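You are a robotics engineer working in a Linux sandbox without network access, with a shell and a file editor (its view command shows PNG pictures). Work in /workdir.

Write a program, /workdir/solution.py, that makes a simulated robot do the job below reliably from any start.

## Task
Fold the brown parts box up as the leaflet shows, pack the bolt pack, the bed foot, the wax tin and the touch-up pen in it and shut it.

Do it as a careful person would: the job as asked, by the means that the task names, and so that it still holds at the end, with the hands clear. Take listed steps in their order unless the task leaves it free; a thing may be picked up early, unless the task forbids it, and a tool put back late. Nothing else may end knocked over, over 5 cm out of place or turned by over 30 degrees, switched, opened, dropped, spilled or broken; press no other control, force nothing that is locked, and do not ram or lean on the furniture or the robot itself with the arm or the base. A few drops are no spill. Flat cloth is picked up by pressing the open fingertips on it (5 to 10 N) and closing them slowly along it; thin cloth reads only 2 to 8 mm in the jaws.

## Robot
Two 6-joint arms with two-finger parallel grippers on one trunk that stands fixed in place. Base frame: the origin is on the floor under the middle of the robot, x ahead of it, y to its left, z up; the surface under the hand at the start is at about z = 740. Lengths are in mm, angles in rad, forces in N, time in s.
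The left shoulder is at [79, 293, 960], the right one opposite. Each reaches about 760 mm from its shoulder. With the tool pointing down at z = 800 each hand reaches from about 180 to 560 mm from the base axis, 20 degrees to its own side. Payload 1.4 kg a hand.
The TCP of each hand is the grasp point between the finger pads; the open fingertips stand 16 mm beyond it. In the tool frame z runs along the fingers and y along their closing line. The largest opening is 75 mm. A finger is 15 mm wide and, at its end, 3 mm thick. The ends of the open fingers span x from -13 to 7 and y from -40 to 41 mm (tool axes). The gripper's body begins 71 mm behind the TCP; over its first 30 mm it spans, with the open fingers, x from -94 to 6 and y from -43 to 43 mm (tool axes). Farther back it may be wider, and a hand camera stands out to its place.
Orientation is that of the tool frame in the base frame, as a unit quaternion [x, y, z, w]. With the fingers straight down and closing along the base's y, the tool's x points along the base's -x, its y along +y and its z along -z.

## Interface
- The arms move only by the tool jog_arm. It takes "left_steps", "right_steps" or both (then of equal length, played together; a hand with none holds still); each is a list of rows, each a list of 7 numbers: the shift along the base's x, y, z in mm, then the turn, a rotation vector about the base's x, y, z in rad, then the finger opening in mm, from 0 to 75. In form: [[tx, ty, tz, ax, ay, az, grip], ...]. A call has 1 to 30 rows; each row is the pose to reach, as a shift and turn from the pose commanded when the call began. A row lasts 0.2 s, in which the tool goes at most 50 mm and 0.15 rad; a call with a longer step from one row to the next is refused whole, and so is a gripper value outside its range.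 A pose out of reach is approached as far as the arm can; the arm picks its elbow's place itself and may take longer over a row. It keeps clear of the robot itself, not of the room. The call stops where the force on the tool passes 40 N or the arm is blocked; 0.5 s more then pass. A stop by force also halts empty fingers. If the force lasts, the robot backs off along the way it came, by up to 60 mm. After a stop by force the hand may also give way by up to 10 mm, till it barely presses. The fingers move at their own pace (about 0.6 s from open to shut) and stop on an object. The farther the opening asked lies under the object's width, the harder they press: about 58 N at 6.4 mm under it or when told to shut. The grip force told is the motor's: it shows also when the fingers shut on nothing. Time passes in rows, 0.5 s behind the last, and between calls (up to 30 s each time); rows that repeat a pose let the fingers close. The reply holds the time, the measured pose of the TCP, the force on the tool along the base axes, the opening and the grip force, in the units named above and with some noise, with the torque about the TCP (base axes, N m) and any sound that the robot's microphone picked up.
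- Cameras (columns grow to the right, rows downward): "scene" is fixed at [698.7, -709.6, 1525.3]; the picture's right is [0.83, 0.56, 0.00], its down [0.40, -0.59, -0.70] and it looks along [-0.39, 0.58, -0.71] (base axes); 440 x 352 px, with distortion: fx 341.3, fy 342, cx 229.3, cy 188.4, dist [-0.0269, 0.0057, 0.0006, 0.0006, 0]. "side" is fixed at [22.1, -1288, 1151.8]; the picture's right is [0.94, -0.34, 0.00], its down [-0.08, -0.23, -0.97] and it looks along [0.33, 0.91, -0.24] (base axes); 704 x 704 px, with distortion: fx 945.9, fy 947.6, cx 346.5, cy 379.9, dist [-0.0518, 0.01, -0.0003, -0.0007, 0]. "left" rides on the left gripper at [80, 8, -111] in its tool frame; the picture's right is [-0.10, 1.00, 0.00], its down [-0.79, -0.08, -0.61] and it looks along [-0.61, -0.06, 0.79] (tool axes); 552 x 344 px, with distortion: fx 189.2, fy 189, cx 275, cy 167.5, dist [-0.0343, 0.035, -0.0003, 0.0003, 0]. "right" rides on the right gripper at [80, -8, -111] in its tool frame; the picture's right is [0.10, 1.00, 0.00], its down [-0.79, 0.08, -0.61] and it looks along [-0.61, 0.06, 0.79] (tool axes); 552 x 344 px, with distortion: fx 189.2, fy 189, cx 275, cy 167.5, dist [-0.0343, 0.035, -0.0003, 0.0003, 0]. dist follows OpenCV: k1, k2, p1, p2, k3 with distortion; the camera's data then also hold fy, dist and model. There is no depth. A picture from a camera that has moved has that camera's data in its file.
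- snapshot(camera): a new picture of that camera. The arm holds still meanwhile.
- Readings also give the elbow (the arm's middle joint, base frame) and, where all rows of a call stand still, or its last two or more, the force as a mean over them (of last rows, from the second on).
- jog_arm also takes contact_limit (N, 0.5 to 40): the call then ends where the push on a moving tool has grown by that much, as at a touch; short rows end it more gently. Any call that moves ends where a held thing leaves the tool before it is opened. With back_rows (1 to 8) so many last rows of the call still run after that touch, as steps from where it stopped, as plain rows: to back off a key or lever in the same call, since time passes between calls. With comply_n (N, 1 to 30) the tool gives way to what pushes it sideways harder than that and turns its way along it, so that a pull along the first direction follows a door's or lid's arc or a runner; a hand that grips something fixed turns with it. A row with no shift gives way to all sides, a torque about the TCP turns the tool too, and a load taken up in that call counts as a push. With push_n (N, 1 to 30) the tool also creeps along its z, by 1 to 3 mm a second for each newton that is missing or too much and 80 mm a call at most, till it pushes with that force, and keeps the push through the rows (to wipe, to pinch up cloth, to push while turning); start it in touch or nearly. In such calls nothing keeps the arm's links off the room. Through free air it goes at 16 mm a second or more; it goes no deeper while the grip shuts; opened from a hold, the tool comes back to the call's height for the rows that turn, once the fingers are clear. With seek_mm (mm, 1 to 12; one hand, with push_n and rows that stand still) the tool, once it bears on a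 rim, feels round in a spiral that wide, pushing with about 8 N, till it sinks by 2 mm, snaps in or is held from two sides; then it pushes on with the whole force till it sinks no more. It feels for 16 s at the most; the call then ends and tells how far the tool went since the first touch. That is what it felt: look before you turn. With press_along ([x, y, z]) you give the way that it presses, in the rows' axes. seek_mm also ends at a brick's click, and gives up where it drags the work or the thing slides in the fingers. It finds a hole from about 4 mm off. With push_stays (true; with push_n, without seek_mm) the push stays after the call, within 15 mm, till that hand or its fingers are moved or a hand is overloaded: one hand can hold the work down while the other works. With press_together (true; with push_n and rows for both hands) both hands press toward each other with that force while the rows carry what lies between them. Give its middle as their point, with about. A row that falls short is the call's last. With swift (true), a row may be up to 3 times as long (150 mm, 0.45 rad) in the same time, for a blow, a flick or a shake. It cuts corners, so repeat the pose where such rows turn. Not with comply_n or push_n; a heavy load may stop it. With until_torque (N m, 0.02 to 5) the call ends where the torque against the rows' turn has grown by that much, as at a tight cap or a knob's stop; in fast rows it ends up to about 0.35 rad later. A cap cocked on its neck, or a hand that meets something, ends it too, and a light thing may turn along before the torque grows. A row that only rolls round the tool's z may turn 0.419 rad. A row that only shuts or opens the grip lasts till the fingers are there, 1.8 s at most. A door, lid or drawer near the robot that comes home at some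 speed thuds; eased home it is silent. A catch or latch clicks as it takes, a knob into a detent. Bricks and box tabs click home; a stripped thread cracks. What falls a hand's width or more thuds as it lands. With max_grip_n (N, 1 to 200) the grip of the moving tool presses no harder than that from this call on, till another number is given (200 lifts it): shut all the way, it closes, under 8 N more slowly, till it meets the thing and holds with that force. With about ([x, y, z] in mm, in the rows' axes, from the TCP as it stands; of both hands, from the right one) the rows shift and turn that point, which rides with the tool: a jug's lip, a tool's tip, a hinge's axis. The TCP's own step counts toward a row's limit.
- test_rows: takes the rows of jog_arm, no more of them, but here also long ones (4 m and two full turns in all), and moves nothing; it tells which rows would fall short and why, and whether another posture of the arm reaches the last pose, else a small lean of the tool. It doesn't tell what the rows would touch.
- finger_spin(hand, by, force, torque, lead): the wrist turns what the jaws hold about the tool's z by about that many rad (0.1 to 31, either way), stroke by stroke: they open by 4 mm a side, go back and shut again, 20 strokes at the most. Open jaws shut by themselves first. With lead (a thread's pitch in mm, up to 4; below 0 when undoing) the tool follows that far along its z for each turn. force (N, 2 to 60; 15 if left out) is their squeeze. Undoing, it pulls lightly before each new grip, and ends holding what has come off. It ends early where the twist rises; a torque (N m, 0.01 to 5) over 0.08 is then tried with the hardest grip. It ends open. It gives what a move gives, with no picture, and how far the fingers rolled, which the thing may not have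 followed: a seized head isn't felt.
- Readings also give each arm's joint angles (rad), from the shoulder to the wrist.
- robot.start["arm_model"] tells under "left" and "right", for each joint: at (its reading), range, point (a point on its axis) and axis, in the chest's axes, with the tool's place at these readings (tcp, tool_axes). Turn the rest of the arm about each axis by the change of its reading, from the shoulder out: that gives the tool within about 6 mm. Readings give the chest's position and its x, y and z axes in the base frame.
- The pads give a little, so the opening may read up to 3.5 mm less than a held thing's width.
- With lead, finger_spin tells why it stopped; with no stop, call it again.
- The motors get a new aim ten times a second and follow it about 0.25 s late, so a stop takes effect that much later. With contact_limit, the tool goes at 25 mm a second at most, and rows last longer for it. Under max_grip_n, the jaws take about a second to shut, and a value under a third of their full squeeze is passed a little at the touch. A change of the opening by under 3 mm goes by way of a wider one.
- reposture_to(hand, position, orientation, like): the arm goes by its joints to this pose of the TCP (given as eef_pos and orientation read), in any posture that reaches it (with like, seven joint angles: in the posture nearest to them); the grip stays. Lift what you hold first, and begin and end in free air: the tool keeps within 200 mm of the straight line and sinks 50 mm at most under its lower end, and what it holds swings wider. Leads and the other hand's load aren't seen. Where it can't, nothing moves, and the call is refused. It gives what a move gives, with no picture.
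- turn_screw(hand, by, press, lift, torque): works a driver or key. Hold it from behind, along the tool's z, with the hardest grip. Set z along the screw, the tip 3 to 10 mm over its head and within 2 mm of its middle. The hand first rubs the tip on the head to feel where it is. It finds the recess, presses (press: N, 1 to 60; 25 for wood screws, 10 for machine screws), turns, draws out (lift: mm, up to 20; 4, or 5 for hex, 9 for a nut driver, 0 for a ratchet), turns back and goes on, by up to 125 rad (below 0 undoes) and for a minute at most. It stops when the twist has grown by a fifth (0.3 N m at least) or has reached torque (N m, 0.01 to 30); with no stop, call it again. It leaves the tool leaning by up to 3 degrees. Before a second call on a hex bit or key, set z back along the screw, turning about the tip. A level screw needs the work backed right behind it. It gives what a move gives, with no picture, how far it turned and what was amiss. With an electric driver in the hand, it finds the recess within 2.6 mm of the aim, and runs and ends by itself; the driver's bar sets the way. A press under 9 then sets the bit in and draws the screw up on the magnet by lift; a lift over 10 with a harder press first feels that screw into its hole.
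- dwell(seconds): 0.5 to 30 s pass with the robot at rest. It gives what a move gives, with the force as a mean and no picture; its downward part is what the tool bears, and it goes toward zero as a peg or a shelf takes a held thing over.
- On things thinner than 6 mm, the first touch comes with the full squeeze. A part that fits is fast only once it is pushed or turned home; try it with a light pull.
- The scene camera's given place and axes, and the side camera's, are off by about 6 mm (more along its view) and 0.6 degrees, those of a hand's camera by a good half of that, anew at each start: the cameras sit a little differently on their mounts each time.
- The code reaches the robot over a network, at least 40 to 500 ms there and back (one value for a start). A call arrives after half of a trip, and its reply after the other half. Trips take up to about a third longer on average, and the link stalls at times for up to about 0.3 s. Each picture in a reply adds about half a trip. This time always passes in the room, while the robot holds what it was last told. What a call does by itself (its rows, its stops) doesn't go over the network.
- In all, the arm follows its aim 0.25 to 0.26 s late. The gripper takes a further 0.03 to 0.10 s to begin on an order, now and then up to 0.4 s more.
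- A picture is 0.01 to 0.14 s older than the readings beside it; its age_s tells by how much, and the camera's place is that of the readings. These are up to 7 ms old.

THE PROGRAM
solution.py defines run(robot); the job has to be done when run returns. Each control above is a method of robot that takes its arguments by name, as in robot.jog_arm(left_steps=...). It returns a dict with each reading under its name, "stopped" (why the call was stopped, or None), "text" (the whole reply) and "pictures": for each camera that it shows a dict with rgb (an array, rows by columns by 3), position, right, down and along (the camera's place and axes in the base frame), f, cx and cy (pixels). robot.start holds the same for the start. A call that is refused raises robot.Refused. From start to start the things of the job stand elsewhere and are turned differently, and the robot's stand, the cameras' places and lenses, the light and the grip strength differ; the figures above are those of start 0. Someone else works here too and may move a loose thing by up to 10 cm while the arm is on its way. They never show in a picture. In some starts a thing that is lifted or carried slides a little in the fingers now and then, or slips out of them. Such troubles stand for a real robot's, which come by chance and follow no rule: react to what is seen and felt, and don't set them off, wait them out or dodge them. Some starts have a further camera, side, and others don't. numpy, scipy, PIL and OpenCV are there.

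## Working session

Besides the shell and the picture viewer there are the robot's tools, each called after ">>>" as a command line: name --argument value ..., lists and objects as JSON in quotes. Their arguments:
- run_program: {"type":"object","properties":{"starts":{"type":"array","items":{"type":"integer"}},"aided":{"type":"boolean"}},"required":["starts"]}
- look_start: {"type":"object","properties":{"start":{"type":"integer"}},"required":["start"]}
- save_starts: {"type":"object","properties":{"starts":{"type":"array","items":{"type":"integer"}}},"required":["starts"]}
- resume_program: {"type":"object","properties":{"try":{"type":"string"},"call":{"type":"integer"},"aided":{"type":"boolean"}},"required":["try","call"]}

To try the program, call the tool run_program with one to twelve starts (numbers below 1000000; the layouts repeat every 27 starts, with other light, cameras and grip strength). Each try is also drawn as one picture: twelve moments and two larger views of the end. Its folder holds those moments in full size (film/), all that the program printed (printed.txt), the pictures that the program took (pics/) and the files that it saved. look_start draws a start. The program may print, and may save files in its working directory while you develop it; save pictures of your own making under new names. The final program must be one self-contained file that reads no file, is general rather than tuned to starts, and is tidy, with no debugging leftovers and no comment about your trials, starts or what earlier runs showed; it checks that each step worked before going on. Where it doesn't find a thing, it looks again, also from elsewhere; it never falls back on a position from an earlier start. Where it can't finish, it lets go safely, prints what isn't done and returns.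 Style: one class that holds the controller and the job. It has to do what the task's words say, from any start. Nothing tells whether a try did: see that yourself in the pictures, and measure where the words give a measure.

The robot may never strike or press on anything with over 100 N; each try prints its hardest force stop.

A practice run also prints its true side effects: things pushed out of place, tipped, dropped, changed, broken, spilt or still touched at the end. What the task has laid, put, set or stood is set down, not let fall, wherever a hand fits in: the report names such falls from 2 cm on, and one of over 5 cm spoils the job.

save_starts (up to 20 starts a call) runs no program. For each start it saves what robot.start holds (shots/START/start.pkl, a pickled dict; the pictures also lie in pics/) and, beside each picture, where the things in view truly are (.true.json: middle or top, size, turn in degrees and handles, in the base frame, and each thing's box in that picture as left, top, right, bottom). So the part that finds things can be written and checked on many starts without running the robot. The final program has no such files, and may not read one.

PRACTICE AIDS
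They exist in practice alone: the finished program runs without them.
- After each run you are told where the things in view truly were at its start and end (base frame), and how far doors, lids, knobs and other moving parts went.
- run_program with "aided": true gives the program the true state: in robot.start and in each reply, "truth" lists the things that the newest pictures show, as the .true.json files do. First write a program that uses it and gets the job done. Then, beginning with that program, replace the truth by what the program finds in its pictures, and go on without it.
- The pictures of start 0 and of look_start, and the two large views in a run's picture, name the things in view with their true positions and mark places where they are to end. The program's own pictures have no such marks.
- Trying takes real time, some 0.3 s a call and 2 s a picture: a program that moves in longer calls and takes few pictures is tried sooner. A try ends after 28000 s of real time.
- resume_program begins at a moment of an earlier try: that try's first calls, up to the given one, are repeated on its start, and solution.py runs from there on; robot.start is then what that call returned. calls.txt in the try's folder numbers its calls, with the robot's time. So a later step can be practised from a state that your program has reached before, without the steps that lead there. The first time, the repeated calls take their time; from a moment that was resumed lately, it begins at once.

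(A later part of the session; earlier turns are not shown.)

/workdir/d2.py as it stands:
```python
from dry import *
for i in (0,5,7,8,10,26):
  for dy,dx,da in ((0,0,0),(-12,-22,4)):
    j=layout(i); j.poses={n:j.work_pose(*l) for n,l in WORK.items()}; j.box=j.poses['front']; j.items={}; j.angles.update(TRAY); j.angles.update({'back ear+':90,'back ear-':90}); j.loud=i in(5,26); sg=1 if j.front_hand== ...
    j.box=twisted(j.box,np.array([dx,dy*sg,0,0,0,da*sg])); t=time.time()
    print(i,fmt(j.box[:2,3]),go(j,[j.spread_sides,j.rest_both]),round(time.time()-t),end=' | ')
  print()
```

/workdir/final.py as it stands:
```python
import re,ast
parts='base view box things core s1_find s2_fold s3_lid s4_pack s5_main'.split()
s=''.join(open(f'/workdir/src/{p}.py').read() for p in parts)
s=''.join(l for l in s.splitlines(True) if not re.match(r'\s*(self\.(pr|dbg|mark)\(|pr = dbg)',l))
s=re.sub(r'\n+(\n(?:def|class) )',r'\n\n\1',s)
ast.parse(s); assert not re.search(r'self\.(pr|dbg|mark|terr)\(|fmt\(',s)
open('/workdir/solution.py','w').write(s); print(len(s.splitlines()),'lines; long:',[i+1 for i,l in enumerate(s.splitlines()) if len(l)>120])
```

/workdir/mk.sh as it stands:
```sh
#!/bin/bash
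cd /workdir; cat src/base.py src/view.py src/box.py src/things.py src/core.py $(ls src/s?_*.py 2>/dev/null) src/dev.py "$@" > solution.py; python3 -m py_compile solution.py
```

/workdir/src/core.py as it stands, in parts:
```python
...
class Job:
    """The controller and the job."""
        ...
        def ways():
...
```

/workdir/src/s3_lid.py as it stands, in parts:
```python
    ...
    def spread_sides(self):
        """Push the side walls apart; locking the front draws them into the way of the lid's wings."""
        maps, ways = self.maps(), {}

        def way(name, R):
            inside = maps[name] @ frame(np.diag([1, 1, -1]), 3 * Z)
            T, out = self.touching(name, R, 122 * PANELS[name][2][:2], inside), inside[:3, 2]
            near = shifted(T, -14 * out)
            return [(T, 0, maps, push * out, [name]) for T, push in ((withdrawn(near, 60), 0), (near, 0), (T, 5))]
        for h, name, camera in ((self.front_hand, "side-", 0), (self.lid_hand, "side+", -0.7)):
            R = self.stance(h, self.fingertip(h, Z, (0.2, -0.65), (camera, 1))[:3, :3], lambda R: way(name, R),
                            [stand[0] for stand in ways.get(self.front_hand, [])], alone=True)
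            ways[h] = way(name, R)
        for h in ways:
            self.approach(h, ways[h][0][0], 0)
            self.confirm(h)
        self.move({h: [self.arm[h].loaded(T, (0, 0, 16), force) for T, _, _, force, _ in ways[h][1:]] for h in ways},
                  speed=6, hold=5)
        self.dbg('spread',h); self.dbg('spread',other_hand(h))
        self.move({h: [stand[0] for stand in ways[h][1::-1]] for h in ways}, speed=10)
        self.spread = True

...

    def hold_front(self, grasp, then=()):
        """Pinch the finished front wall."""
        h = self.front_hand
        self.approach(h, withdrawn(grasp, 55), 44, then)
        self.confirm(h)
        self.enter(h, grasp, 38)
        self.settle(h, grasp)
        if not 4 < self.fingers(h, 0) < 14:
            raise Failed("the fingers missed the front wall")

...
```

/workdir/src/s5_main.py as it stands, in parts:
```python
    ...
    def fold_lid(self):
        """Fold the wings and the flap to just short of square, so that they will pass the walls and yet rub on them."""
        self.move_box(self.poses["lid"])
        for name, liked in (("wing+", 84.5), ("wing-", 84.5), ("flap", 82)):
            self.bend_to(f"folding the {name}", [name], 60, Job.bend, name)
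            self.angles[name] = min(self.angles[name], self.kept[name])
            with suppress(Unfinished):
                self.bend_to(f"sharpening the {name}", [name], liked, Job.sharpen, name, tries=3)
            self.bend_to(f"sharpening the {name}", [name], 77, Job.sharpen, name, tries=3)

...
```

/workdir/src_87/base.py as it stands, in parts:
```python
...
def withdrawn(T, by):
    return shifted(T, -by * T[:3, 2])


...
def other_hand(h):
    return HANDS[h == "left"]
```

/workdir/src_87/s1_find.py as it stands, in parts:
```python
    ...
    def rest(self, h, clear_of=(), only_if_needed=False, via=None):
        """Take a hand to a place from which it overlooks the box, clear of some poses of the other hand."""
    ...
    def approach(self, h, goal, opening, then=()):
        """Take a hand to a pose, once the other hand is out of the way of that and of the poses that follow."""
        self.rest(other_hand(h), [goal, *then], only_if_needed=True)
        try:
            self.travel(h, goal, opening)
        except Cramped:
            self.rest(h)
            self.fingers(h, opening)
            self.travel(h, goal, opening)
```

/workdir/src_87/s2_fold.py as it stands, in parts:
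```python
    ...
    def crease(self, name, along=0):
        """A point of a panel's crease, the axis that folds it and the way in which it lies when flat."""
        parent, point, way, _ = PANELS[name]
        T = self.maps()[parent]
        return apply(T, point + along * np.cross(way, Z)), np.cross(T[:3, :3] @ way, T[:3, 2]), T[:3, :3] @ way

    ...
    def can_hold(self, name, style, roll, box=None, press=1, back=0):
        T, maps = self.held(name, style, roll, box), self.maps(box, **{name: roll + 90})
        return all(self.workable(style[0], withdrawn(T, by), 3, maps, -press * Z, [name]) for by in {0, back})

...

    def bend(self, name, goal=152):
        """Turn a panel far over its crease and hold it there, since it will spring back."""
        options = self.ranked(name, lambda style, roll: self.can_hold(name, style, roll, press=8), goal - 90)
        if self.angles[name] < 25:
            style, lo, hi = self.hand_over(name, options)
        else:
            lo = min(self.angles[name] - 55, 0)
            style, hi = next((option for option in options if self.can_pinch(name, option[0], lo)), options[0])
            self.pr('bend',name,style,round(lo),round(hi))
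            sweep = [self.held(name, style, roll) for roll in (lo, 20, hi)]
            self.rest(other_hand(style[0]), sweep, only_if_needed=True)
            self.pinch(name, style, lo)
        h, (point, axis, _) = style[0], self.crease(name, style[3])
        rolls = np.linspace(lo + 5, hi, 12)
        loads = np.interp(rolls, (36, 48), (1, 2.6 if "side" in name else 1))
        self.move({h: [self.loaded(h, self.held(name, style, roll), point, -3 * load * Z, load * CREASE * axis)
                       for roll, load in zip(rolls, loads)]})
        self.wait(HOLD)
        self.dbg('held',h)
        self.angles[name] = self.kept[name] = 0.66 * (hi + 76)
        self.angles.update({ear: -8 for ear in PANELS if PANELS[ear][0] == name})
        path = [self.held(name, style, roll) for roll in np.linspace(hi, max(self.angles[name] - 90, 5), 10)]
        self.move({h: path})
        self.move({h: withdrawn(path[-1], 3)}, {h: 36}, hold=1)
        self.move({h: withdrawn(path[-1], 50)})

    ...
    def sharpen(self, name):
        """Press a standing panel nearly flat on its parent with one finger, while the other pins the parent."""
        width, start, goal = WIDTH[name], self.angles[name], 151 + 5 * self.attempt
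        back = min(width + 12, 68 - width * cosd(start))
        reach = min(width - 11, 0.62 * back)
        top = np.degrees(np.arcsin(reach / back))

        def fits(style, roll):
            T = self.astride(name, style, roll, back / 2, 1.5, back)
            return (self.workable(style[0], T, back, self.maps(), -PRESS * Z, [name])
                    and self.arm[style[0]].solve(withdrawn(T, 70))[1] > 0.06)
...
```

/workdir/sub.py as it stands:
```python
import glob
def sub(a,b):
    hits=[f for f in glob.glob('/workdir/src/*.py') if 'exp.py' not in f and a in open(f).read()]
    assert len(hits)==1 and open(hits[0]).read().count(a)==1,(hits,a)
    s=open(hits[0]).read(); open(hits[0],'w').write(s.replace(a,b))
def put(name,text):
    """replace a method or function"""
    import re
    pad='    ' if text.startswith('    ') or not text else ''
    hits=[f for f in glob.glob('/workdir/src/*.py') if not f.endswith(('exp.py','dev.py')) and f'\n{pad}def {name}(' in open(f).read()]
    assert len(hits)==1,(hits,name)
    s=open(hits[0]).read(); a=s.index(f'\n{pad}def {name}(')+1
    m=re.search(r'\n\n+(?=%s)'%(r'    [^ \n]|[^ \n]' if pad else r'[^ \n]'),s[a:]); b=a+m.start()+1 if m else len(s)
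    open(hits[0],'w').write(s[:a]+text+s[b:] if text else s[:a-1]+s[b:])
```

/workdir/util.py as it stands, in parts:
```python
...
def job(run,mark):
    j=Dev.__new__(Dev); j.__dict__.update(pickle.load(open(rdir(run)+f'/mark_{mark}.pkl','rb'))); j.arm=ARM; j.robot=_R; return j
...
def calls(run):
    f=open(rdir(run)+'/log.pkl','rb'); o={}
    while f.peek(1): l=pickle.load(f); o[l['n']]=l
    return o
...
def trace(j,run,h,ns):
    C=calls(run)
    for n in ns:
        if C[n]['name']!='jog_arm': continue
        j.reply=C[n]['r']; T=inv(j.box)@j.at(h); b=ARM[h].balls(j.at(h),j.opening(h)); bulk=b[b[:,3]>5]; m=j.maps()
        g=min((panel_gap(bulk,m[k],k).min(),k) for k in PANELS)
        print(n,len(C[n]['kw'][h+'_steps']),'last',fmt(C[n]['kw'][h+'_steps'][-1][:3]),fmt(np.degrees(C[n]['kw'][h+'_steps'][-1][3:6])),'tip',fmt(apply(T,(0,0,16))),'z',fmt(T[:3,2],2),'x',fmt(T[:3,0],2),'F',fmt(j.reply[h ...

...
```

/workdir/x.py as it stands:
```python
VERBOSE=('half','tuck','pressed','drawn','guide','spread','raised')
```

```bash
cd /workdir; cat > e.py <<'E'
from sub import *
sub('''        self.rest(other_hand(h), [goal, *then], only_if_needed=True)
        try:
''','''        self.rest(other_hand(h), [goal, *then], only_if_needed=True)
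        self.reach(h, goal, opening)

    def reach(self, h, goal, opening):
        """Take a hand to a pose, by way of its resting place if there is no other way."""
        try:
''')
sub('''    def hold_front(self, grasp, then=()):''','''    def hold_front(self, grasp):''')
sub('''        self.approach(h, withdrawn(grasp, 55), 44, then)''','''        self.reach(h, withdrawn(grasp, 55), 44)''')
sub('''        for h in ways:
            self.approach(h, ways[h][0][0], 0)
''','''        self.rest(self.lid_hand, [ways[self.front_hand][0][0]], only_if_needed=True)
        for h in ways:
            self.reach(h, ways[h][0][0], 0)
''')
sub('''    def bend(self, name, goal=152):''','''    def bend(self, name, limit=152):''')
sub('''self.can_hold(name, style, roll, press=8), goal - 90)''','''self.can_hold(name, style, roll, press=8), 62)''')
sub('''        h, (point, axis, _) = style[0], self.crease(name, style[3])
        rolls = np.linspace(lo + 5, hi, 12)''','''        h, (point, axis, _), hi = style[0], self.crease(name, style[3]), min(hi, limit - 90)
        rolls = np.linspace(lo + 5, hi, 12)''')
sub('''[name], 60, Job.bend, name)
            self.angles[name] = min(self.angles[name], self.kept[name])''','''[name], 60, Job.bend, name, 145)
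            self.angles[name] = min(self.angles[name] + 4, self.kept[name])''')
sub("151 + 5 * self.attempt","149 + 5 * self.attempt")
E
python3 e.py; grep -B6 -A8 "met something" runs/088_start267/log.txt | cut -c1-200; grep -B22 -A12 "did not go down" runs/088_start267/log.txt | grep -v "^stance\|^con" | cut -c1-200
```

```text
== sliding the box #0 M397 t=747 real=1253 cpu=58
stance right 15 z 0.2,0.3,-0.9 cam -0.8,-0.4,-0.3
con r 0.86 1,-1,0
stance left 15 z 0.2,-0.3,-0.9 cam -0.8,0.4,-0.3
con l 0.88 3,-1,1
  !! 409 ['stopped in row 13 (left hand): the force on the tool passed its limit at 40 N (the readings are from after the stop); the commande']
sliding the box: a hand met something
417 obs 0.84 box 392,-23,6 mv 1,3,-1 err -1,-1,-1,0
== sliding the box #1 M413 t=774 real=1283 cpu=59
stance right 15 z 0.2,0.3,-0.9 cam -0.8,-0.4,-0.3
con r 0.87 1,1,0
stance left 15 z 0.2,-0.3,-0.9 cam -0.8,0.4,-0.3
con l 0.85 3,-1,1
436 obs 0.89 box 403,-12,2 mv 8,3,2 err -1,-1,0,0
== raising the front wall #0 M432 t=797 real=1312 cpu=60
== sliding the box #1 M413 t=774 real=1283 cpu=59
436 obs 0.89 box 403,-12,2 mv 8,3,2 err -1,-1,0,0
== raising the front wall #0 M432 t=797 real=1312 cpu=60
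bend inner ('right', 1, 0, 0) -55 -45 tilt 25 ('left', -1, 15, 0) 0
449 obs 0.89 box 389,-13,1 mv -3,-1,-1,0,0,0 err -3,0,-1,0
472 obs 0.91 box 400,-8,2 mv 0,5,1 err -3,-1,-1,0 front=30(29) top=-2(3) inner=12(8)
== creasing the front wall's top #0 M468 t=853 real=1403 cpu=64
487 obs 0.92 box 397,-10,2 mv -3,-1,0 err -2,-2,0,0 front=29(29) top=46(40) inner=1(7)
== locking the inner wall #0 M483 t=878 real=1444 cpu=70
  !! 500 ['stopped in row 1 (right hand): the held thing left the tool; the commanded pose is now the measured one']
locking the inner wall: the inner wall did not go down
524 obs 0.85 box 397,3,2 mv 0,12,0 err -2,-1,-1,0 front=55(58) top=129(96) inner=-22(17) fe+=77(134) fe-=72(134)
== locking the inner wall #1 M520 t=928 real=1508 cpu=73
533 obs 0.88 box 394,64,2 mv -3,61,0 err -2,2,-1,0 front=41 top=55(56) inner=12(8)
  !! 571 ['heard: click, click']
579 obs 0.84 box 394,68,2 mv -1,4,0 err -1,-2,-2,0 front=91(90) top=68(80) inner=96(99)
== spreading the sides #0 M575 t=1012 real=1651 cpu=87
```

```bash
cd /workdir; cat > e.py <<'E'
from util import *
j=job('88.267',397); trace(j,'88.267','left',range(404,412)); trace(j,'88.267','left',range(424,431))
C=calls('88.267')
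print(np.array(C[409]['kw']['left_steps'])[::2].round(2)); print(C[409]['r']['left_joint angles'],C[408]['r']['left_joint angles'],C[409]['r']['left_wrist_torque'])
j=job('88.267',483); trace(j,'88.267','right',range(495,519))
E
python3 e.py | cut -c1-170
```

```text
405 12 last -16,-33,-133 8,1,18 tip -14,239,70 z 0.23,-0.29,-0.93 x -0.81,0.47,-0.35 F 0,0,1 gap 94 lid
407 4 last 13,-16,-62 0,0,0 tip -5,222,6 z 0.22,-0.29,-0.93 x -0.81,0.47,-0.34 F -2,0,2 gap 31 lid
408 6 last -25,10,-23 3,5,0 tip -8,225,1 z 0.21,-0.28,-0.94 x -0.82,0.47,-0.33 F -2,1,13 gap 26 lid
409 13 last 65,28,-4 2,-4,-9 tip -7,223,5 z 0.03,-0.35,-0.94 x -0.79,0.57,-0.24 F 2,0,0 gap 29 lid
410 2 last 0,0,0 0,0,0 tip -3,225,4 z 0.05,-0.34,-0.94 x -0.78,0.57,-0.24 F 0,0,1 gap 28 lid
411 6 last -3,19,67 0,0,0 tip -8,244,64 z 0.04,-0.33,-0.94 x -0.78,0.58,-0.23 F -2,0,-2 gap 89 lid
424 4 last 13,-16,-61 0,0,0 tip -1,224,8 z 0.22,-0.29,-0.93 x -0.81,0.47,-0.35 F -4,2,2 gap 32 lid
425 7 last -26,10,-23 3,5,0 tip -5,228,2 z 0.20,-0.27,-0.94 x -0.82,0.48,-0.32 F 0,0,12 gap 27 lid
426 14 last 62,25,-5 2,-5,-8 tip 3,232,1 z 0.04,-0.33,-0.94 x -0.78,0.58,-0.24 F -9,-2,18 gap 25 lid
427 7 last 34,9,-1 0,0,0 tip 23,241,1 z 0.00,-0.31,-0.95 x -0.79,0.58,-0.19 F -8,-2,17 gap 26 lid
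428 4 last 15,-2,-1 0,0,0 tip 24,241,1 z -0.05,-0.30,-0.95 x -0.80,0.59,-0.15 F -9,-2,17 gap 25 lid
429 3 last 14,-2,-1 0,0,0 tip 32,242,1 z -0.07,-0.28,-0.96 x -0.80,0.59,-0.11 F -10,-1,17 gap 26 lid
430 2 last 6,-4,0 0,0,0 tip 32,242,1 z -0.09,-0.26,-0.96 x -0.80,0.59,-0.09 F -11,0,17 gap 26 lid
[[ 11.02  -4.34   2.38  -0.01  -0.04  -0.01   0.  ]
 [ 33.07 -13.02   7.15  -0.04  -0.11  -0.02   0.  ]
 [ 41.2  -17.51   5.71  -0.04  -0.11  -0.06   0.  ]
 [ 49.34 -22.25   4.25  -0.04  -0.11  -0.09   0.  ]
 [ 43.71   6.03  -2.68   0.04  -0.07  -0.09   0.  ]
 [ 54.25  16.9   -3.39   0.04  -0.07  -0.12   0.  ]
 [ 64.72  27.64  -4.21   0.03  -0.08  -0.16   0.  ]]
[0.176, 0.529, 0.0, 2.121, 0.365, 1.201, -0.298] [0.23, 0.426, 0.0, 2.311, 0.108, 1.342, -0.124] [-0.05, 0.07, -0.03]
495 2 last -2,12,5 0,0,1 tip -4,-91,73 z -0.01,0.87,-0.49 x -1.00,-0.01,0.01 F 2,-4,-1 gap -7 inner
496 1 last 0,-2,0 0,0,0 tip -4,-92,73 z -0.02,0.87,-0.49 x -1.00,-0.01,0.01 F 1,-2,-2 gap -7 inner
497 1 last -1,3,-1 -1,0,0 tip -4,-90,73 z -0.02,0.87,-0.49 x -1.00,-0.01,0.01 F 2,-4,-2 gap -5 inner
498 2 last 0,-4,-10 0,0,0 tip -4,-94,73 z -0.01,0.87,-0.49 x -1.00,-0.01,0.01 F 0,-6,2 gap -4 inner
499 1 last 0,0,-8 0,0,0 tip -4,-91,78 z -0.01,0.89,-0.45 x -1.00,-0.01,0.01 F -1,-3,3 gap -9 inner
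500 1 last 0,-3,-4 0,0,0 tip -3,-90,77 z -0.01,0.90,-0.43 x -1.00,0.00,0.01 F 2,-1,0 gap -10 inner
501 4 last -3,-9,-36 -20,-1,1 tip -2,-97,60 z -0.01,0.75,-0.67 x -1.00,0.01,0.02 F 1,-6,10 gap -5 inner
502 1 last 0,6,0 0,0,0 tip -2,-96,60 z -0.01,0.73,-0.68 x -1.00,0.01,0.02 F -1,-7,11 gap -6 inner
503 1 last 0,5,0 0,0,0 tip -2,-95,61 z -0.01,0.73,-0.69 x -1.00,0.01,0.02 F -5,-7,11 gap -8 inner
504 3 last -4,-2,-12 -13,0,0 tip -2,-102,44 z 0.00,0.54,-0.84 x -1.00,0.02,0.02 F -2,-7,12 gap -8 inner
505 2 last -1,13,11 0,0,0 tip -2,-100,45 z 0.00,0.49,-0.87 x -1.00,0.03,0.01 F -4,-8,8 gap -10 inner
506 1 last 0,6,1 0,0,0 tip -2,-98,45 z 0.00,0.48,-0.88 x -1.00,0.03,0.02 F -2,-10,11 gap -11 inner
507 3 last -4,-5,-9 -13,0,1 tip -2,-92,47 z 0.00,0.31,-0.95 x -1.00,0.02,0.01 F -3,-6,12 gap 6 inner
508 1 last 0,0,0 0,0,0 tip -2,-92,47 z 0.00,0.32,-0.95 x -1.00,0.02,0.01 F -1,-7,13 gap 6 inner
509 1 last 0,0,0 0,0,0 tip -2,-91,47 z 0.00,0.32,-0.95 x -1.00,0.02,0.01 F -1,-6,13 gap 6 inner
510 3 last -1,3,-3 -13,0,1 tip -1,-90,51 z -0.01,0.11,-0.99 x -1.00,0.00,0.01 F 2,-4,14 gap 23 inner
511 1 last 0,0,-4 0,0,0 tip -1,-90,51 z -0.01,0.11,-0.99 x -1.00,0.00,0.01 F 1,-5,17 gap 23 inner
512 1 last 0,0,-4 0,0,0 tip -1,-89,50 z -0.01,0.11,-0.99 x -1.00,0.00,0.01 F -2,-5,18 gap 23 inner
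513 2 last 3,9,-4 -11,-1,0 tip -1,-87,54 z 0.00,-0.09,-1.00 x -1.00,-0.01,0.00 F -2,-6,19 gap 40 inner
514 1 last 0,0,-1 0,0,0 tip -1,-86,54 z 0.00,-0.09,-1.00 x -1.00,-0.01,0.00 F -2,-5,19 gap 40 inner
515 1 last 0,-1,-6 0,0,0 tip 0,-84,54 z 0.00,-0.09,-1.00 x -1.00,-0.01,0.00 F 1,-3,23 gap 39 front ear+
516 1 last 1,-2,-3 0,0,0 tip 0,-81,53 z 0.00,-0.08,-1.00 x -1.00,-0.01,0.00 F 1,-2,23 gap 37 front ear+
517 1 last 0,-6,0 0,0,0 tip 0,-82,53 z 0.00,-0.07,-1.00 x -1.00,-0.01,0.00 F 3,0,23 gap 37 front ear+
518 1 last 0,-5,0 0,0,0 tip 0,-82,53 z 0.00,-0.05,-1.00 x -1.00,-0.01,0.00 F 3,1,24 gap 37 front ear+
```

```bash
cd /workdir; ./mk.sh x.py; (python3 dry.py 19 | cut -c1-500) & (python3 dry.py 26 | cut -c1-500); wait; python3 d2.py | grep -c GAVE; python3 final.py && python3 lint.py; wc solution.py; cp -r src src_89
```

```text
19  tin>570,350  pen>630,230 pfe+:r-3/42 pfe+:r-3/42 bs+:l-50/62t45 pfe-:r-3/42 pfe-:r-3/42 bs-:l-55/58t25 fe+:-8/138 fe-:-3/138 be+:-8/150 be+:88/156 be-:2/150 binner:r-55/-45t25 bw+:l-45/58t35 bw-:l-50/49t45 sw-:l0/36 bflap:l-55/53t25 pack>433,-25 foot>339,-58  tin>339,11  pen>388,-25 t=1222 n=436 cpu=46
26 foot>480,-430  pen>390,440 pfe+:l-3/42 pfe+:l-3/42 bs+:r-55/62t35 pfe-:l-3/42 pfe-:l-3/42 bs-:r-55/58t25 fe+:-8/138 fe-:-3/138 be+:-8/150 be+:88/156 be-:2/150 binner:l-55/-45t25 bw+:r-50/58t45 bw-:r-50/49t45 sw-:r0/36 bflap:r-55/53t25 pack>630,-220 pack>433,25 foot>339,58  tin>339,-11  pen>388,25 t=1247 n=457 cpu=54
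0
2340 lines; long: []
unused global _
attr? __dict__
['PRESS = 18.0  # N that pin the card to the table', 'SET = 0.59  # the share of a bend that a crease keeps', 'HOLD = 20.0  # s for which a crease is held bent so that it sets', 'CREASE, EAR = 340.0, 100.0  # N mm that bend a long crease, and that of an ear', '# Readings', '# Seeing', '# Moving', '# Finding things', 'total += np.sum(weight / np.maximum(1 - apart / 9, 0).sum(1))  # points in line with the eye count as one', '# Folding a panel with one hand', "# Fingers that slip down the walls in a light grip draw the inner wall's tabs into their slots.", '# The lid', '# The things to pack', '# The job']
  2340  14969 119611 solution.py
```

>>> run_program --starts '[300,301,302,303,304,305,306,307,308,309,311,316]'

```text
start 300: the program ran to its end; ended at 1923 s after 895 calls; force stops 0; side effects: none; picture: runs/089_start300/film.png
truly, at the start (base frame, mm): brown parts box middle [546.0, -4.0, 741.0], turned 12.0 degrees; bolt pack middle [398.0, -280.0, 751.0], turned -3.0 degrees; brown parts box inside top [546.0, -2.0, 743.0], turned 12.0 degrees; bed foot middle [539.0, -370.0, 751.0], turned -142.0 degrees; wax tin middle [470.0, 543.0, 750.0], turned -66.0 degrees; touch-up pen middle [446.0, 433.0, 749.0], turned 118.0 degrees; brown parts box left lid wing middle [392.0, 212.0, 741.0], turned to 0.0 degrees (shut 90.0, open 0.0); brown parts box left back ear middle [407.0, 92.0, 741.0], turned to 0.0 degrees (shut 90.0, open 0.0); brown parts box lid middle [497.0, 231.0, 741.0], turned to 0.0 degrees (shut 90.0, open 0.0); brown parts box left side middle [432.0, -28.0, 741.0], turned to 0.0 degrees (shut 90.0, open 0.0); brown parts box lid flap middle [474.0,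 341.0, 741.0], turned to 0.0 degrees (shut 90.0, open 0.0); brown parts box back wall middle [521.0, 116.0, 741.0], turned to -0.0 degrees (shut 90.0, open 0.0); brown parts box left front ear middle [457.0, -148.0, 741.0], turned to -0.0 degrees (shut 90.0, open 0.0); brown parts box right lid wing middle [602.0, 256.0, 741.0], turned to 0.0 degrees (shut 90.0, open 0.0); brown parts box right back ear middle [636.0, 139.0, 741.0], turned to 0.0 degrees (shut 90.0, open 0.0); brown parts box front wall middle [571.0, -123.0, 741.0], turned to -0.0 degrees (shut 90.0, open 0.0)
truly, at the end (base frame, mm): brown parts box middle [396.0, -16.0, 741.0], turned 2.0 degrees; brown parts box wall top middle [399.0, -110.0, 793.0], turned to 81.7 degrees (shut 90.0, open 0.0); brown parts box front wall middle [400.0, -113.0, 767.0], turned to 89.5 degrees (shut 90.0, open 0.0); brown parts box inner wall middle [399.0, -106.0, 768.0], turned to 97.4 degrees (shut 90.0, open 0.0); brown parts box back wall middle [393.0, 80.0, 767.0], turned to 90.5 degrees (shut 90.0, open 0.0); brown parts box lid middle [396.0, -12.0, 789.0], turned to 91.6 degrees (shut 90.0, open 0.0); brown parts box left lid wing middle [308.0, -18.0, 769.0], turned to 88.0 degrees (shut 90.0, open 0.0); brown parts box left side middle [304.0, -20.0, 767.0], turned to 89.5 degrees (shut 90.0, open 0.0); brown parts box right side middle [488.0, -13.0, 767.0], turned to 89.5 degrees (shut 90.0, open 0.0)
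truly, parts that move: brown parts box left lid wing turns from 90 (shut) to 0 (open) degrees: 0 at the start, 0 to 145.6 on the way, 88 at the end; brown parts box left back ear turns from 90 (shut) to 0 (open) degrees: 0 at the start, -27.8 to 149.6 on the way, 90 at the end; brown parts box lid turns from 90 (shut) to 0 (open) degrees: 0 at the start, -3 to 91.6 on the way, 91.6 at the end; brown parts box left side turns from 90 (shut) to 0 (open) degrees: 0 at the start, -0.2 to 147.7 on the way, 89.5 at the end; brown parts box lid flap turns from 90 (shut) to 0 (open) degrees: 0 at the start, 0 to 144.5 on the way, 88.7 at the end; brown parts box back wall turns from 90 (shut) to 0 (open) degrees: -0 at the start, -2.8 to 90.5 on the way, 90.5 at the end; brown parts box left front ear turns from 90 (shut) to 0 (open) degrees: -0 at the start, -27.9 to 137.6 on the way, 89.6 at the end; brown parts box right lid wing turns from 90 (shut) to 0 (open) degrees: 0 at the start, 0 to 144.9 on the way, 87.6 at the end

start 301: the program ran to its end; ended at 1723 s after 966 calls; force stops 0; side effects: none; picture: runs/089_start301/film.png
truly, at the start (base frame, mm): brown parts box middle [484.0, -69.0, 741.0], turned 28.0 degrees; bolt pack middle [361.0, -354.0, 751.0], turned 169.0 degrees; brown parts box inside top [483.0, -68.0, 743.0], turned 28.0 degrees; bed foot middle [636.0, -308.0, 751.0], turned 143.0 degrees; wax tin middle [659.0, 95.0, 750.0], turned 94.0 degrees; touch-up pen middle [525.0, 301.0, 749.0], turned 93.0 degrees; brown parts box left front ear middle [438.0, -232.0, 741.0], turned to -0.0 degrees (shut 90.0, open 0.0); brown parts box left side middle [380.0, -124.0, 741.0], turned to 0.0 degrees (shut 90.0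, open 0.0); brown parts box left lid wing middle [275.0, 95.0, 741.0], turned to 0.0 degrees (shut 90.0, open 0.0); brown parts box lid middle [372.0, 142.0, 741.0], turned to -0.0 degrees (shut 90.0, open 0.0); brown parts box lid flap middle [319.0, 241.0, 741.0], turned to 0.0 degrees (shut 90.0, open 0.0); brown parts box left back ear middle [323.0, -17.0, 741.0], turned to 0.0 degrees (shut 90.0, open 0.0); brown parts box back wall middle [426.0, 39.0, 741.0], turned to -0.0 degrees (shut 90.0, open 0.0); brown parts box front wall middle [541.0, -178.0, 741.0], turned to -0.0 degrees (shut 90.0, open 0.0); brown parts box wall top middle [554.0, -203.0, 741.0], turned to -0.0 degrees (shut 90.0, open 0.0); brown parts box inner wall middle [568.0, -228.0, 741.0], turned to 0.0 degrees (shut 90.0, open 0.0)
truly, at the end (base frame, mm): brown parts box middle [388.0, -28.0, 741.0], turned 2.0 degrees; brown parts box wall top middle [392.0, -121.0, 793.0], turned to 79.4 degrees (shut 90.0, open 0.0); brown parts box front wall middle [392.0, -125.0, 767.0], turned to 89.5 degrees (shut 90.0, open 0.0); brown parts box inner wall middle [392.0, -117.0, 769.0], turned to 99.7 degrees (shut 90.0, open 0.0); brown parts box back wall middle [384.0, 69.0, 767.0], turned to 90.5 degrees (shut 90.0, open 0.0); brown parts box lid middle [388.0, -23.0, 789.0], turned to 91.6 degrees (shut 90.0, open 0.0); brown parts box left lid wing middle [301.0, -29.0, 769.0], turned to 88.6 degrees (shut 90.0, open 0.0); brown parts box left side middle [297.0, -31.0, 767.0], turned to 89.5 degrees (shut 90.0, open 0.0); brown parts box right side middle [480.0, -24.0, 767.0], turned to 89.5 degrees (shut 90.0, open 0.0)
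truly, parts that move: brown parts box left front ear turns from 90 (shut) to 0 (open) degrees: -0 at the start, -26 to 137.3 on the way, 89.6 at the end; brown parts box left side turns from 90 (shut) to 0 (open) degrees: 0 at the start, -0.1 to 146.1 on the way, 89.5 at the end; brown parts box left lid wing turns from 90 (shut) to 0 (open) degrees: 0 at the start, 0 to 148.4 on the way, 88.6 at the end; brown parts box lid turns from 90 (shut) to 0 (open) degrees: -0 at the start, -1.5 to 91.6 on the way, 91.6 at the end; brown parts box lid flap turns from 90 (shut) to 0 (open) degrees: 0 at the start, 0 to 144.1 on the way, 88.7 at the end; brown parts box left back ear turns from 90 (shut) to 0 (open) degrees: 0 at the start, -23.9 to 149.7 on the way, 90 at the end; brown parts box back wall turns from 90 (shut) to 0 (open) degrees: -0 at the start, -2.9 to 90.5 on the way, 90.5 at the end; brown parts box front wall turns from 90 (shut) to 0 (open) degrees: -0 at the start, -3.5 to 90.5 on the way, 89.5 at the end

start 302: the program ran to its end; ended at 1850 s after 915 calls; force stops 0; side effects: none; picture: runs/089_start302/film.png
truly, at the start (base frame, mm): brown parts box middle [477.0, -34.0, 741.0], turned 13.0 degrees; bolt pack middle [362.0, -337.0, 751.0], turned -41.0 degrees; brown parts box inside top [477.0, -32.0, 743.0], turned 13.0 degrees; bed foot middle [517.0, -426.0, 751.0], turned -96.0 degrees; wax tin middle [611.0, 311.0, 750.0], turned -150.0 degrees; touch-up pen middle [507.0, 395.0, 749.0], turned 85.0 degrees; brown parts box left front ear middle [392.0, -180.0, 741.0], turned to -0.0 degrees (shut 90.0, open 0.0); brown parts box left side middle [363.0, -61.0, 741.0], turned to 0.0 degrees (shut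 90.0, open 0.0); brown parts box front wall middle [505.0, -153.0, 741.0], turned to -0.0 degrees (shut 90.0, open 0.0); brown parts box left back ear middle [335.0, 58.0, 741.0], turned to 0.0 degrees (shut 90.0, open 0.0); brown parts box wall top middle [512.0, -181.0, 741.0], turned to -0.0 degrees (shut 90.0, open 0.0); brown parts box lid flap middle [396.0, 308.0, 741.0], turned to 0.0 degrees (shut 90.0, open 0.0); brown parts box inner wall middle [519.0, -209.0, 741.0], turned to 0.0 degrees (shut 90.0, open 0.0); brown parts box back wall middle [449.0, 85.0, 741.0], turned to -0.0 degrees (shut 90.0, open 0.0); brown parts box left lid wing middle [317.0, 178.0, 741.0], turned to 0.0 degrees (shut 90.0, open 0.0); brown parts box lid middle [422.0, 199.0, 741.0], turned to 0.0 degrees (shut 90.0, open 0.0)
truly, at the end (base frame, mm): brown parts box middle [400.0, -26.0, 741.0], turned 4.0 degrees; brown parts box wall top middle [407.0, -119.0, 793.0], turned to 82.4 degrees (shut 90.0, open 0.0); brown parts box front wall middle [407.0, -122.0, 767.0], turned to 89.5 degrees (shut 90.0, open 0.0); brown parts box inner wall middle [406.0, -115.0, 768.0], turned to 96.8 degrees (shut 90.0, open 0.0); brown parts box back wall middle [393.0, 70.0, 767.0], turned to 90.5 degrees (shut 90.0, open 0.0); brown parts box lid middle [400.0, -21.0, 789.0], turned to 91.6 degrees (shut 90.0, open 0.0); brown parts box left lid wing middle [312.0, -30.0, 769.0], turned to 88.0 degrees (shut 90.0, open 0.0); brown parts box left side middle [309.0, -32.0, 767.0], turned to 89.5 degrees (shut 90.0, open 0.0); brown parts box right side middle [492.0, -19.0, 767.0], turned to 89.5 degrees (shut 90.0, open 0.0)
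truly, parts that move: brown parts box left front ear turns from 90 (shut) to 0 (open) degrees: -0 at the start, -26.7 to 137.4 on the way, 89.6 at the end; brown parts box left side turns from 90 (shut) to 0 (open) degrees: 0 at the start, -0.1 to 146.3 on the way, 89.5 at the end; brown parts box front wall turns from 90 (shut) to 0 (open) degrees: -0 at the start, -3.9 to 90.5 on the way, 89.5 at the end; brown parts box left back ear turns from 90 (shut) to 0 (open) degrees: 0 at the start, -24.5 to 149.9 on the way, 90 at the end; brown parts box wall top turns from 90 (shut) to 0 (open) degrees: -0 at the start, -0 to 103.7 on the way, 82.4 at the end; brown parts box lid flap turns from 90 (shut) to 0 (open) degrees: 0 at the start, 0 to 145.6 on the way, 88.7 at the end; brown parts box inner wall turns from 90 (shut) to 0 (open) degrees: 0 at the start, 0 to 100.4 on the way, 96.8 at the end; brown parts box back wall turns from 90 (shut) to 0 (open) degrees: -0 at the start, -2.8 to 90.5 on the way, 90.5 at the end

start 303: the program ran to its end; ended at 1945 s after 1042 calls; force stops 0; side effects: none; picture: runs/089_start303/film.png
truly, at the start (base frame, mm): brown parts box middle [506.0, 59.0, 741.0], turned 168.0 degrees; bolt pack middle [591.0, -433.0, 751.0], turned -99.0 degrees; brown parts box inside top [506.0, 57.0, 743.0], turned 168.0 degrees; bed foot middle [360.0, -356.0, 751.0], turned -140.0 degrees; wax tin middle [599.0, 379.0, 750.0], turned -69.0 degrees; touch-up pen middle [385.0, 341.0, 749.0], turned 127.0 degrees; brown parts box right lid wing middle [349.0, -155.0, 741.0], turned to 0.0 degrees (shut 90.0, open 0.0); brown parts box right back ear middle [366.0, -35.0, 741.0], turned to 0.0 degrees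 (shut 90.0, open 0.0); brown parts box lid middle [455.0, -175.0, 741.0], turned to 0.0 degrees (shut 90.0, open 0.0); brown parts box back wall middle [480.0, -61.0, 741.0], turned to -0.0 degrees (shut 90.0, open 0.0); brown parts box lid flap middle [431.0, -285.0, 741.0], turned to 0.0 degrees (shut 90.0, open 0.0); brown parts box right side middle [391.0, 84.0, 741.0], turned to 0.0 degrees (shut 90.0, open 0.0); brown parts box left lid wing middle [559.0, -201.0, 741.0], turned to 0.0 degrees (shut 90.0, open 0.0); brown parts box left back ear middle [594.0, -85.0, 741.0], turned to 0.0 degrees (shut 90.0, open 0.0); brown parts box right front ear middle [418.0, 204.0, 741.0], turned to -0.0 degrees (shut 90.0, open 0.0); brown parts box left side middle [620.0, 34.0, 741.0], turned to 0.0 degrees (shut 90.0, open 0.0)
truly, at the end (base frame, mm): brown parts box wall top middle [393.0, 103.0, 793.0], turned to 81.8 degrees (shut 90.0, open 0.0); brown parts box front wall middle [393.0, 106.0, 767.0], turned to 89.5 degrees (shut 90.0, open 0.0); brown parts box inner wall middle [393.0, 99.0, 768.0], turned to 97.3 degrees (shut 90.0, open 0.0); brown parts box back wall middle [390.0, -87.0, 767.0], turned to 90.5 degrees (shut 90.0, open 0.0); brown parts box lid middle [391.0, 5.0, 789.0], turned to 91.6 degrees (shut 90.0, open 0.0); brown parts box right lid wing middle [304.0, 9.0, 769.0], turned to 88.0 degrees (shut 90.0, open 0.0); brown parts box right side middle [300.0, 11.0, 767.0], turned to 89.5 degrees (shut 90.0, open 0.0); brown parts box left lid wing middle [479.0, 6.0, 769.0], turned to 88.0 degrees (shut 90.0, open 0.0); brown parts box left side middle [483.0, 8.0, 767.0], turned to 89.5 degrees (shut 90.0, open 0.0)
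truly, parts that move: brown parts box right lid wing turns from 90 (shut) to 0 (open) degrees: 0 at the start, 0 to 146.8 on the way, 88 at the end; brown parts box right back ear turns from 90 (shut) to 0 (open) degrees: 0 at the start, -25.8 to 150 on the way, 90 at the end; brown parts box lid turns from 90 (shut) to 0 (open) degrees: 0 at the start, -2.9 to 91.6 on the way, 91.6 at the end; brown parts box back wall turns from 90 (shut) to 0 (open) degrees: -0 at the start, -2.9 to 90.5 on the way, 90.5 at the end; brown parts box lid flap turns from 90 (shut) to 0 (open) degrees: 0 at the start, 0 to 144 on the way, 88.7 at the end; brown parts box right side turns from 90 (shut) to 0 (open) degrees: 0 at the start, -0.2 to 146.8 on the way, 89.5 at the end; brown parts box left lid wing turns from 90 (shut) to 0 (open) degrees: 0 at the start, 0 to 144.1 on the way, 88 at the end; brown parts box left back ear turns from 90 (shut) to 0 (open) degrees: 0 at the start, -39.6 to 152.9 on the way, 90.5 at the end

start 304: the program ran to its end; ended at 1642 s after 865 calls; force stops 0; side effects: none; picture: runs/089_start304/film.png
truly, at the start (base frame, mm): brown parts box middle [510.0, -180.0, 741.0], turned -12.0 degrees; bolt pack middle [777.0, -364.0, 751.0], turned 168.0 degrees; brown parts box inside top [511.0, -179.0, 743.0], turned -12.0 degrees; bed foot middle [554.0, -534.0, 751.0], turned -45.0 degrees; wax tin middle [598.0, 286.0, 750.0], turned 89.0 degrees; touch-up pen middle [492.0, 261.0, 749.0], turned 84.0 degrees; brown parts box left lid wing middle [458.0, 80.0, 741.0], turned to 0.0 degrees (shut 90.0, open 0.0); brown parts box left back ear middle [422.0, -36.0, 741.0], turned to 0.0 degrees (shut 90.0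, open 0.0); brown parts box lid middle [562.0, 53.0, 741.0], turned to 0.0 degrees (shut 90.0, open 0.0); brown parts box left side middle [396.0, -155.0, 741.0], turned to 0.0 degrees (shut 90.0, open 0.0); brown parts box back wall middle [537.0, -61.0, 741.0], turned to -0.0 degrees (shut 90.0, open 0.0); brown parts box lid flap middle [586.0, 163.0, 741.0], turned to 0.0 degrees (shut 90.0, open 0.0); brown parts box inner wall middle [471.0, -356.0, 741.0], turned to 0.0 degrees (shut 90.0, open 0.0); brown parts box left front ear middle [369.0, -275.0, 741.0], turned to -0.0 degrees (shut 90.0, open 0.0); brown parts box wall top middle [478.0, -328.0, 741.0], turned to -0.0 degrees (shut 90.0, open 0.0); brown parts box right lid wing middle [667.0, 33.0, 741.0], turned to 0.0 degrees (shut 90.0, open 0.0)
truly, at the end (base frame, mm): brown parts box middle [421.0, -17.0, 741.0], turned 3.0 degrees; brown parts box wall top middle [426.0, -110.0, 793.0], turned to 77.8 degrees (shut 90.0, open 0.0); brown parts box front wall middle [427.0, -113.0, 767.0], turned to 89.6 degrees (shut 90.0, open 0.0); brown parts box inner wall middle [426.0, -106.0, 769.0], turned to 101.3 degrees (shut 90.0, open 0.0); brown parts box back wall middle [415.0, 80.0, 767.0], turned to 90.5 degrees (shut 90.0, open 0.0); brown parts box lid middle [421.0, -12.0, 789.0], turned to 91.6 degrees (shut 90.0, open 0.0); brown parts box left side middle [329.0, -22.0, 767.0], turned to 89.5 degrees (shut 90.0, open 0.0); brown parts box left lid wing middle [333.0, -20.0, 769.0], turned to 88.0 degrees (shut 90.0, open 0.0); brown parts box right side middle [513.0, -11.0, 767.0], turned to 89.5 degrees (shut 90.0, open 0.0)
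truly, parts that move: brown parts box left lid wing turns from 90 (shut) to 0 (open) degrees: 0 at the start, 0 to 143.4 on the way, 88 at the end; brown parts box left back ear turns from 90 (shut) to 0 (open) degrees: 0 at the start, -18.4 to 149.8 on the way, 90 at the end; brown parts box lid turns from 90 (shut) to 0 (open) degrees: 0 at the start, -1.5 to 91.6 on the way, 91.6 at the end; brown parts box left side turns from 90 (shut) to 0 (open) degrees: 0 at the start, -0.2 to 144.1 on the way, 89.5 at the end; brown parts box back wall turns from 90 (shut) to 0 (open) degrees: -0 at the start, -2.8 to 90.5 on the way, 90.5 at the end; brown parts box lid flap turns from 90 (shut) to 0 (open) degrees: 0 at the start, 0 to 145.3 on the way, 88.7 at the end; brown parts box inner wall turns from 90 (shut) to 0 (open) degrees: 0 at the start, 0 to 110.2 on the way, 101.3 at the end; brown parts box left front ear turns from 90 (shut) to 0 (open) degrees: -0 at the start, -21.3 to 138 on the way, 89.6 at the end

start 305: the program ran to its end; ended at 1744 s after 1006 calls; force stops 0; side effects: none; picture: runs/089_start305/film.png
truly, at the start (base frame, mm): brown parts box middle [503.0, -5.0, 741.0], turned 27.0 degrees; bolt pack middle [776.0, -351.0, 751.0], turned 103.0 degrees; brown parts box inside top [503.0, -4.0, 743.0], turned 27.0 degrees; bed foot middle [409.0, -373.0, 751.0], turned 28.0 degrees; wax tin middle [696.0, 442.0, 750.0], turned -170.0 degrees; touch-up pen middle [588.0, 345.0, 749.0], turned 97.0 degrees; brown parts box left front ear middle [455.0, -168.0, 741.0], turned to -0.0 degrees (shut 90.0, open 0.0); brown parts box left side middle [399.0, -58.0, 741.0], turned to 0.0 degrees (shut 90.0, open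 0.0); brown parts box front wall middle [559.0, -114.0, 741.0], turned to -0.0 degrees (shut 90.0, open 0.0); brown parts box wall top middle [572.0, -140.0, 741.0], turned to -0.0 degrees (shut 90.0, open 0.0); brown parts box left back ear middle [344.0, 50.0, 741.0], turned to 0.0 degrees (shut 90.0, open 0.0); brown parts box inner wall middle [585.0, -165.0, 741.0], turned to -0.0 degrees (shut 90.0, open 0.0); brown parts box lid flap middle [344.0, 308.0, 741.0], turned to 0.0 degrees (shut 90.0, open 0.0); brown parts box back wall middle [448.0, 104.0, 741.0], turned to -0.0 degrees (shut 90.0, open 0.0); brown parts box right front ear middle [663.0, -62.0, 741.0], turned to -0.0 degrees (shut 90.0, open 0.0); brown parts box right side middle [608.0, 48.0, 741.0], turned to 0.0 degrees (shut 90.0, open 0.0)
truly, at the end (base frame, mm): brown parts box middle [419.0, -20.0, 741.0], turned 3.0 degrees; brown parts box wall top middle [423.0, -113.0, 793.0], turned to 80.6 degrees (shut 90.0, open 0.0); brown parts box front wall middle [423.0, -117.0, 767.0], turned to 89.5 degrees (shut 90.0, open 0.0); brown parts box inner wall middle [423.0, -110.0, 768.0], turned to 98.5 degrees (shut 90.0, open 0.0); brown parts box back wall middle [415.0, 76.0, 767.0], turned to 90.5 degrees (shut 90.0, open 0.0); brown parts box lid middle [419.0, -15.0, 789.0], turned to 91.6 degrees (shut 90.0, open 0.0); brown parts box left lid wing middle [331.0, -22.0, 769.0], turned to 88.0 degrees (shut 90.0, open 0.0); brown parts box left side middle [327.0, -24.0, 767.0], turned to 89.5 degrees (shut 90.0, open 0.0); brown parts box right lid wing middle [507.0, -14.0, 769.0], turned to 88.0 degrees (shut 90.0, open 0.0); brown parts box right side middle [511.0, -16.0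, 767.0], turned to 89.5 degrees (shut 90.0, open 0.0)
truly, parts that move: brown parts box left front ear turns from 90 (shut) to 0 (open) degrees: -0 at the start, -17 to 137.4 on the way, 89.6 at the end; brown parts box left side turns from 90 (shut) to 0 (open) degrees: 0 at the start, -0.2 to 142.4 on the way, 89.5 at the end; brown parts box front wall turns from 90 (shut) to 0 (open) degrees: -0 at the start, -3.8 to 90.5 on the way, 89.5 at the end; brown parts box wall top turns from 90 (shut) to 0 (open) degrees: -0 at the start, -0 to 103.1 on the way, 80.6 at the end; brown parts box left back ear turns from 90 (shut) to 0 (open) degrees: 0 at the start, -13.5 to 150.6 on the way, 90 at the end; brown parts box inner wall turns from 90 (shut) to 0 (open) degrees: -0 at the start, -0 to 108.7 on the way, 98.5 at the end; brown parts box lid flap turns from 90 (shut) to 0 (open) degrees: 0 at the start, 0 to 143.8 on the way, 88.7 at the end; brown parts box back wall turns from 90 (shut) to 0 (open) degrees: -0 at the start, -2.8 to 90.6 on the way, 90.5 at the end

start 306: the program ran to its end; ended at 1441 s after 847 calls; force stops 0; side effects: none; picture: runs/089_start306/film.png
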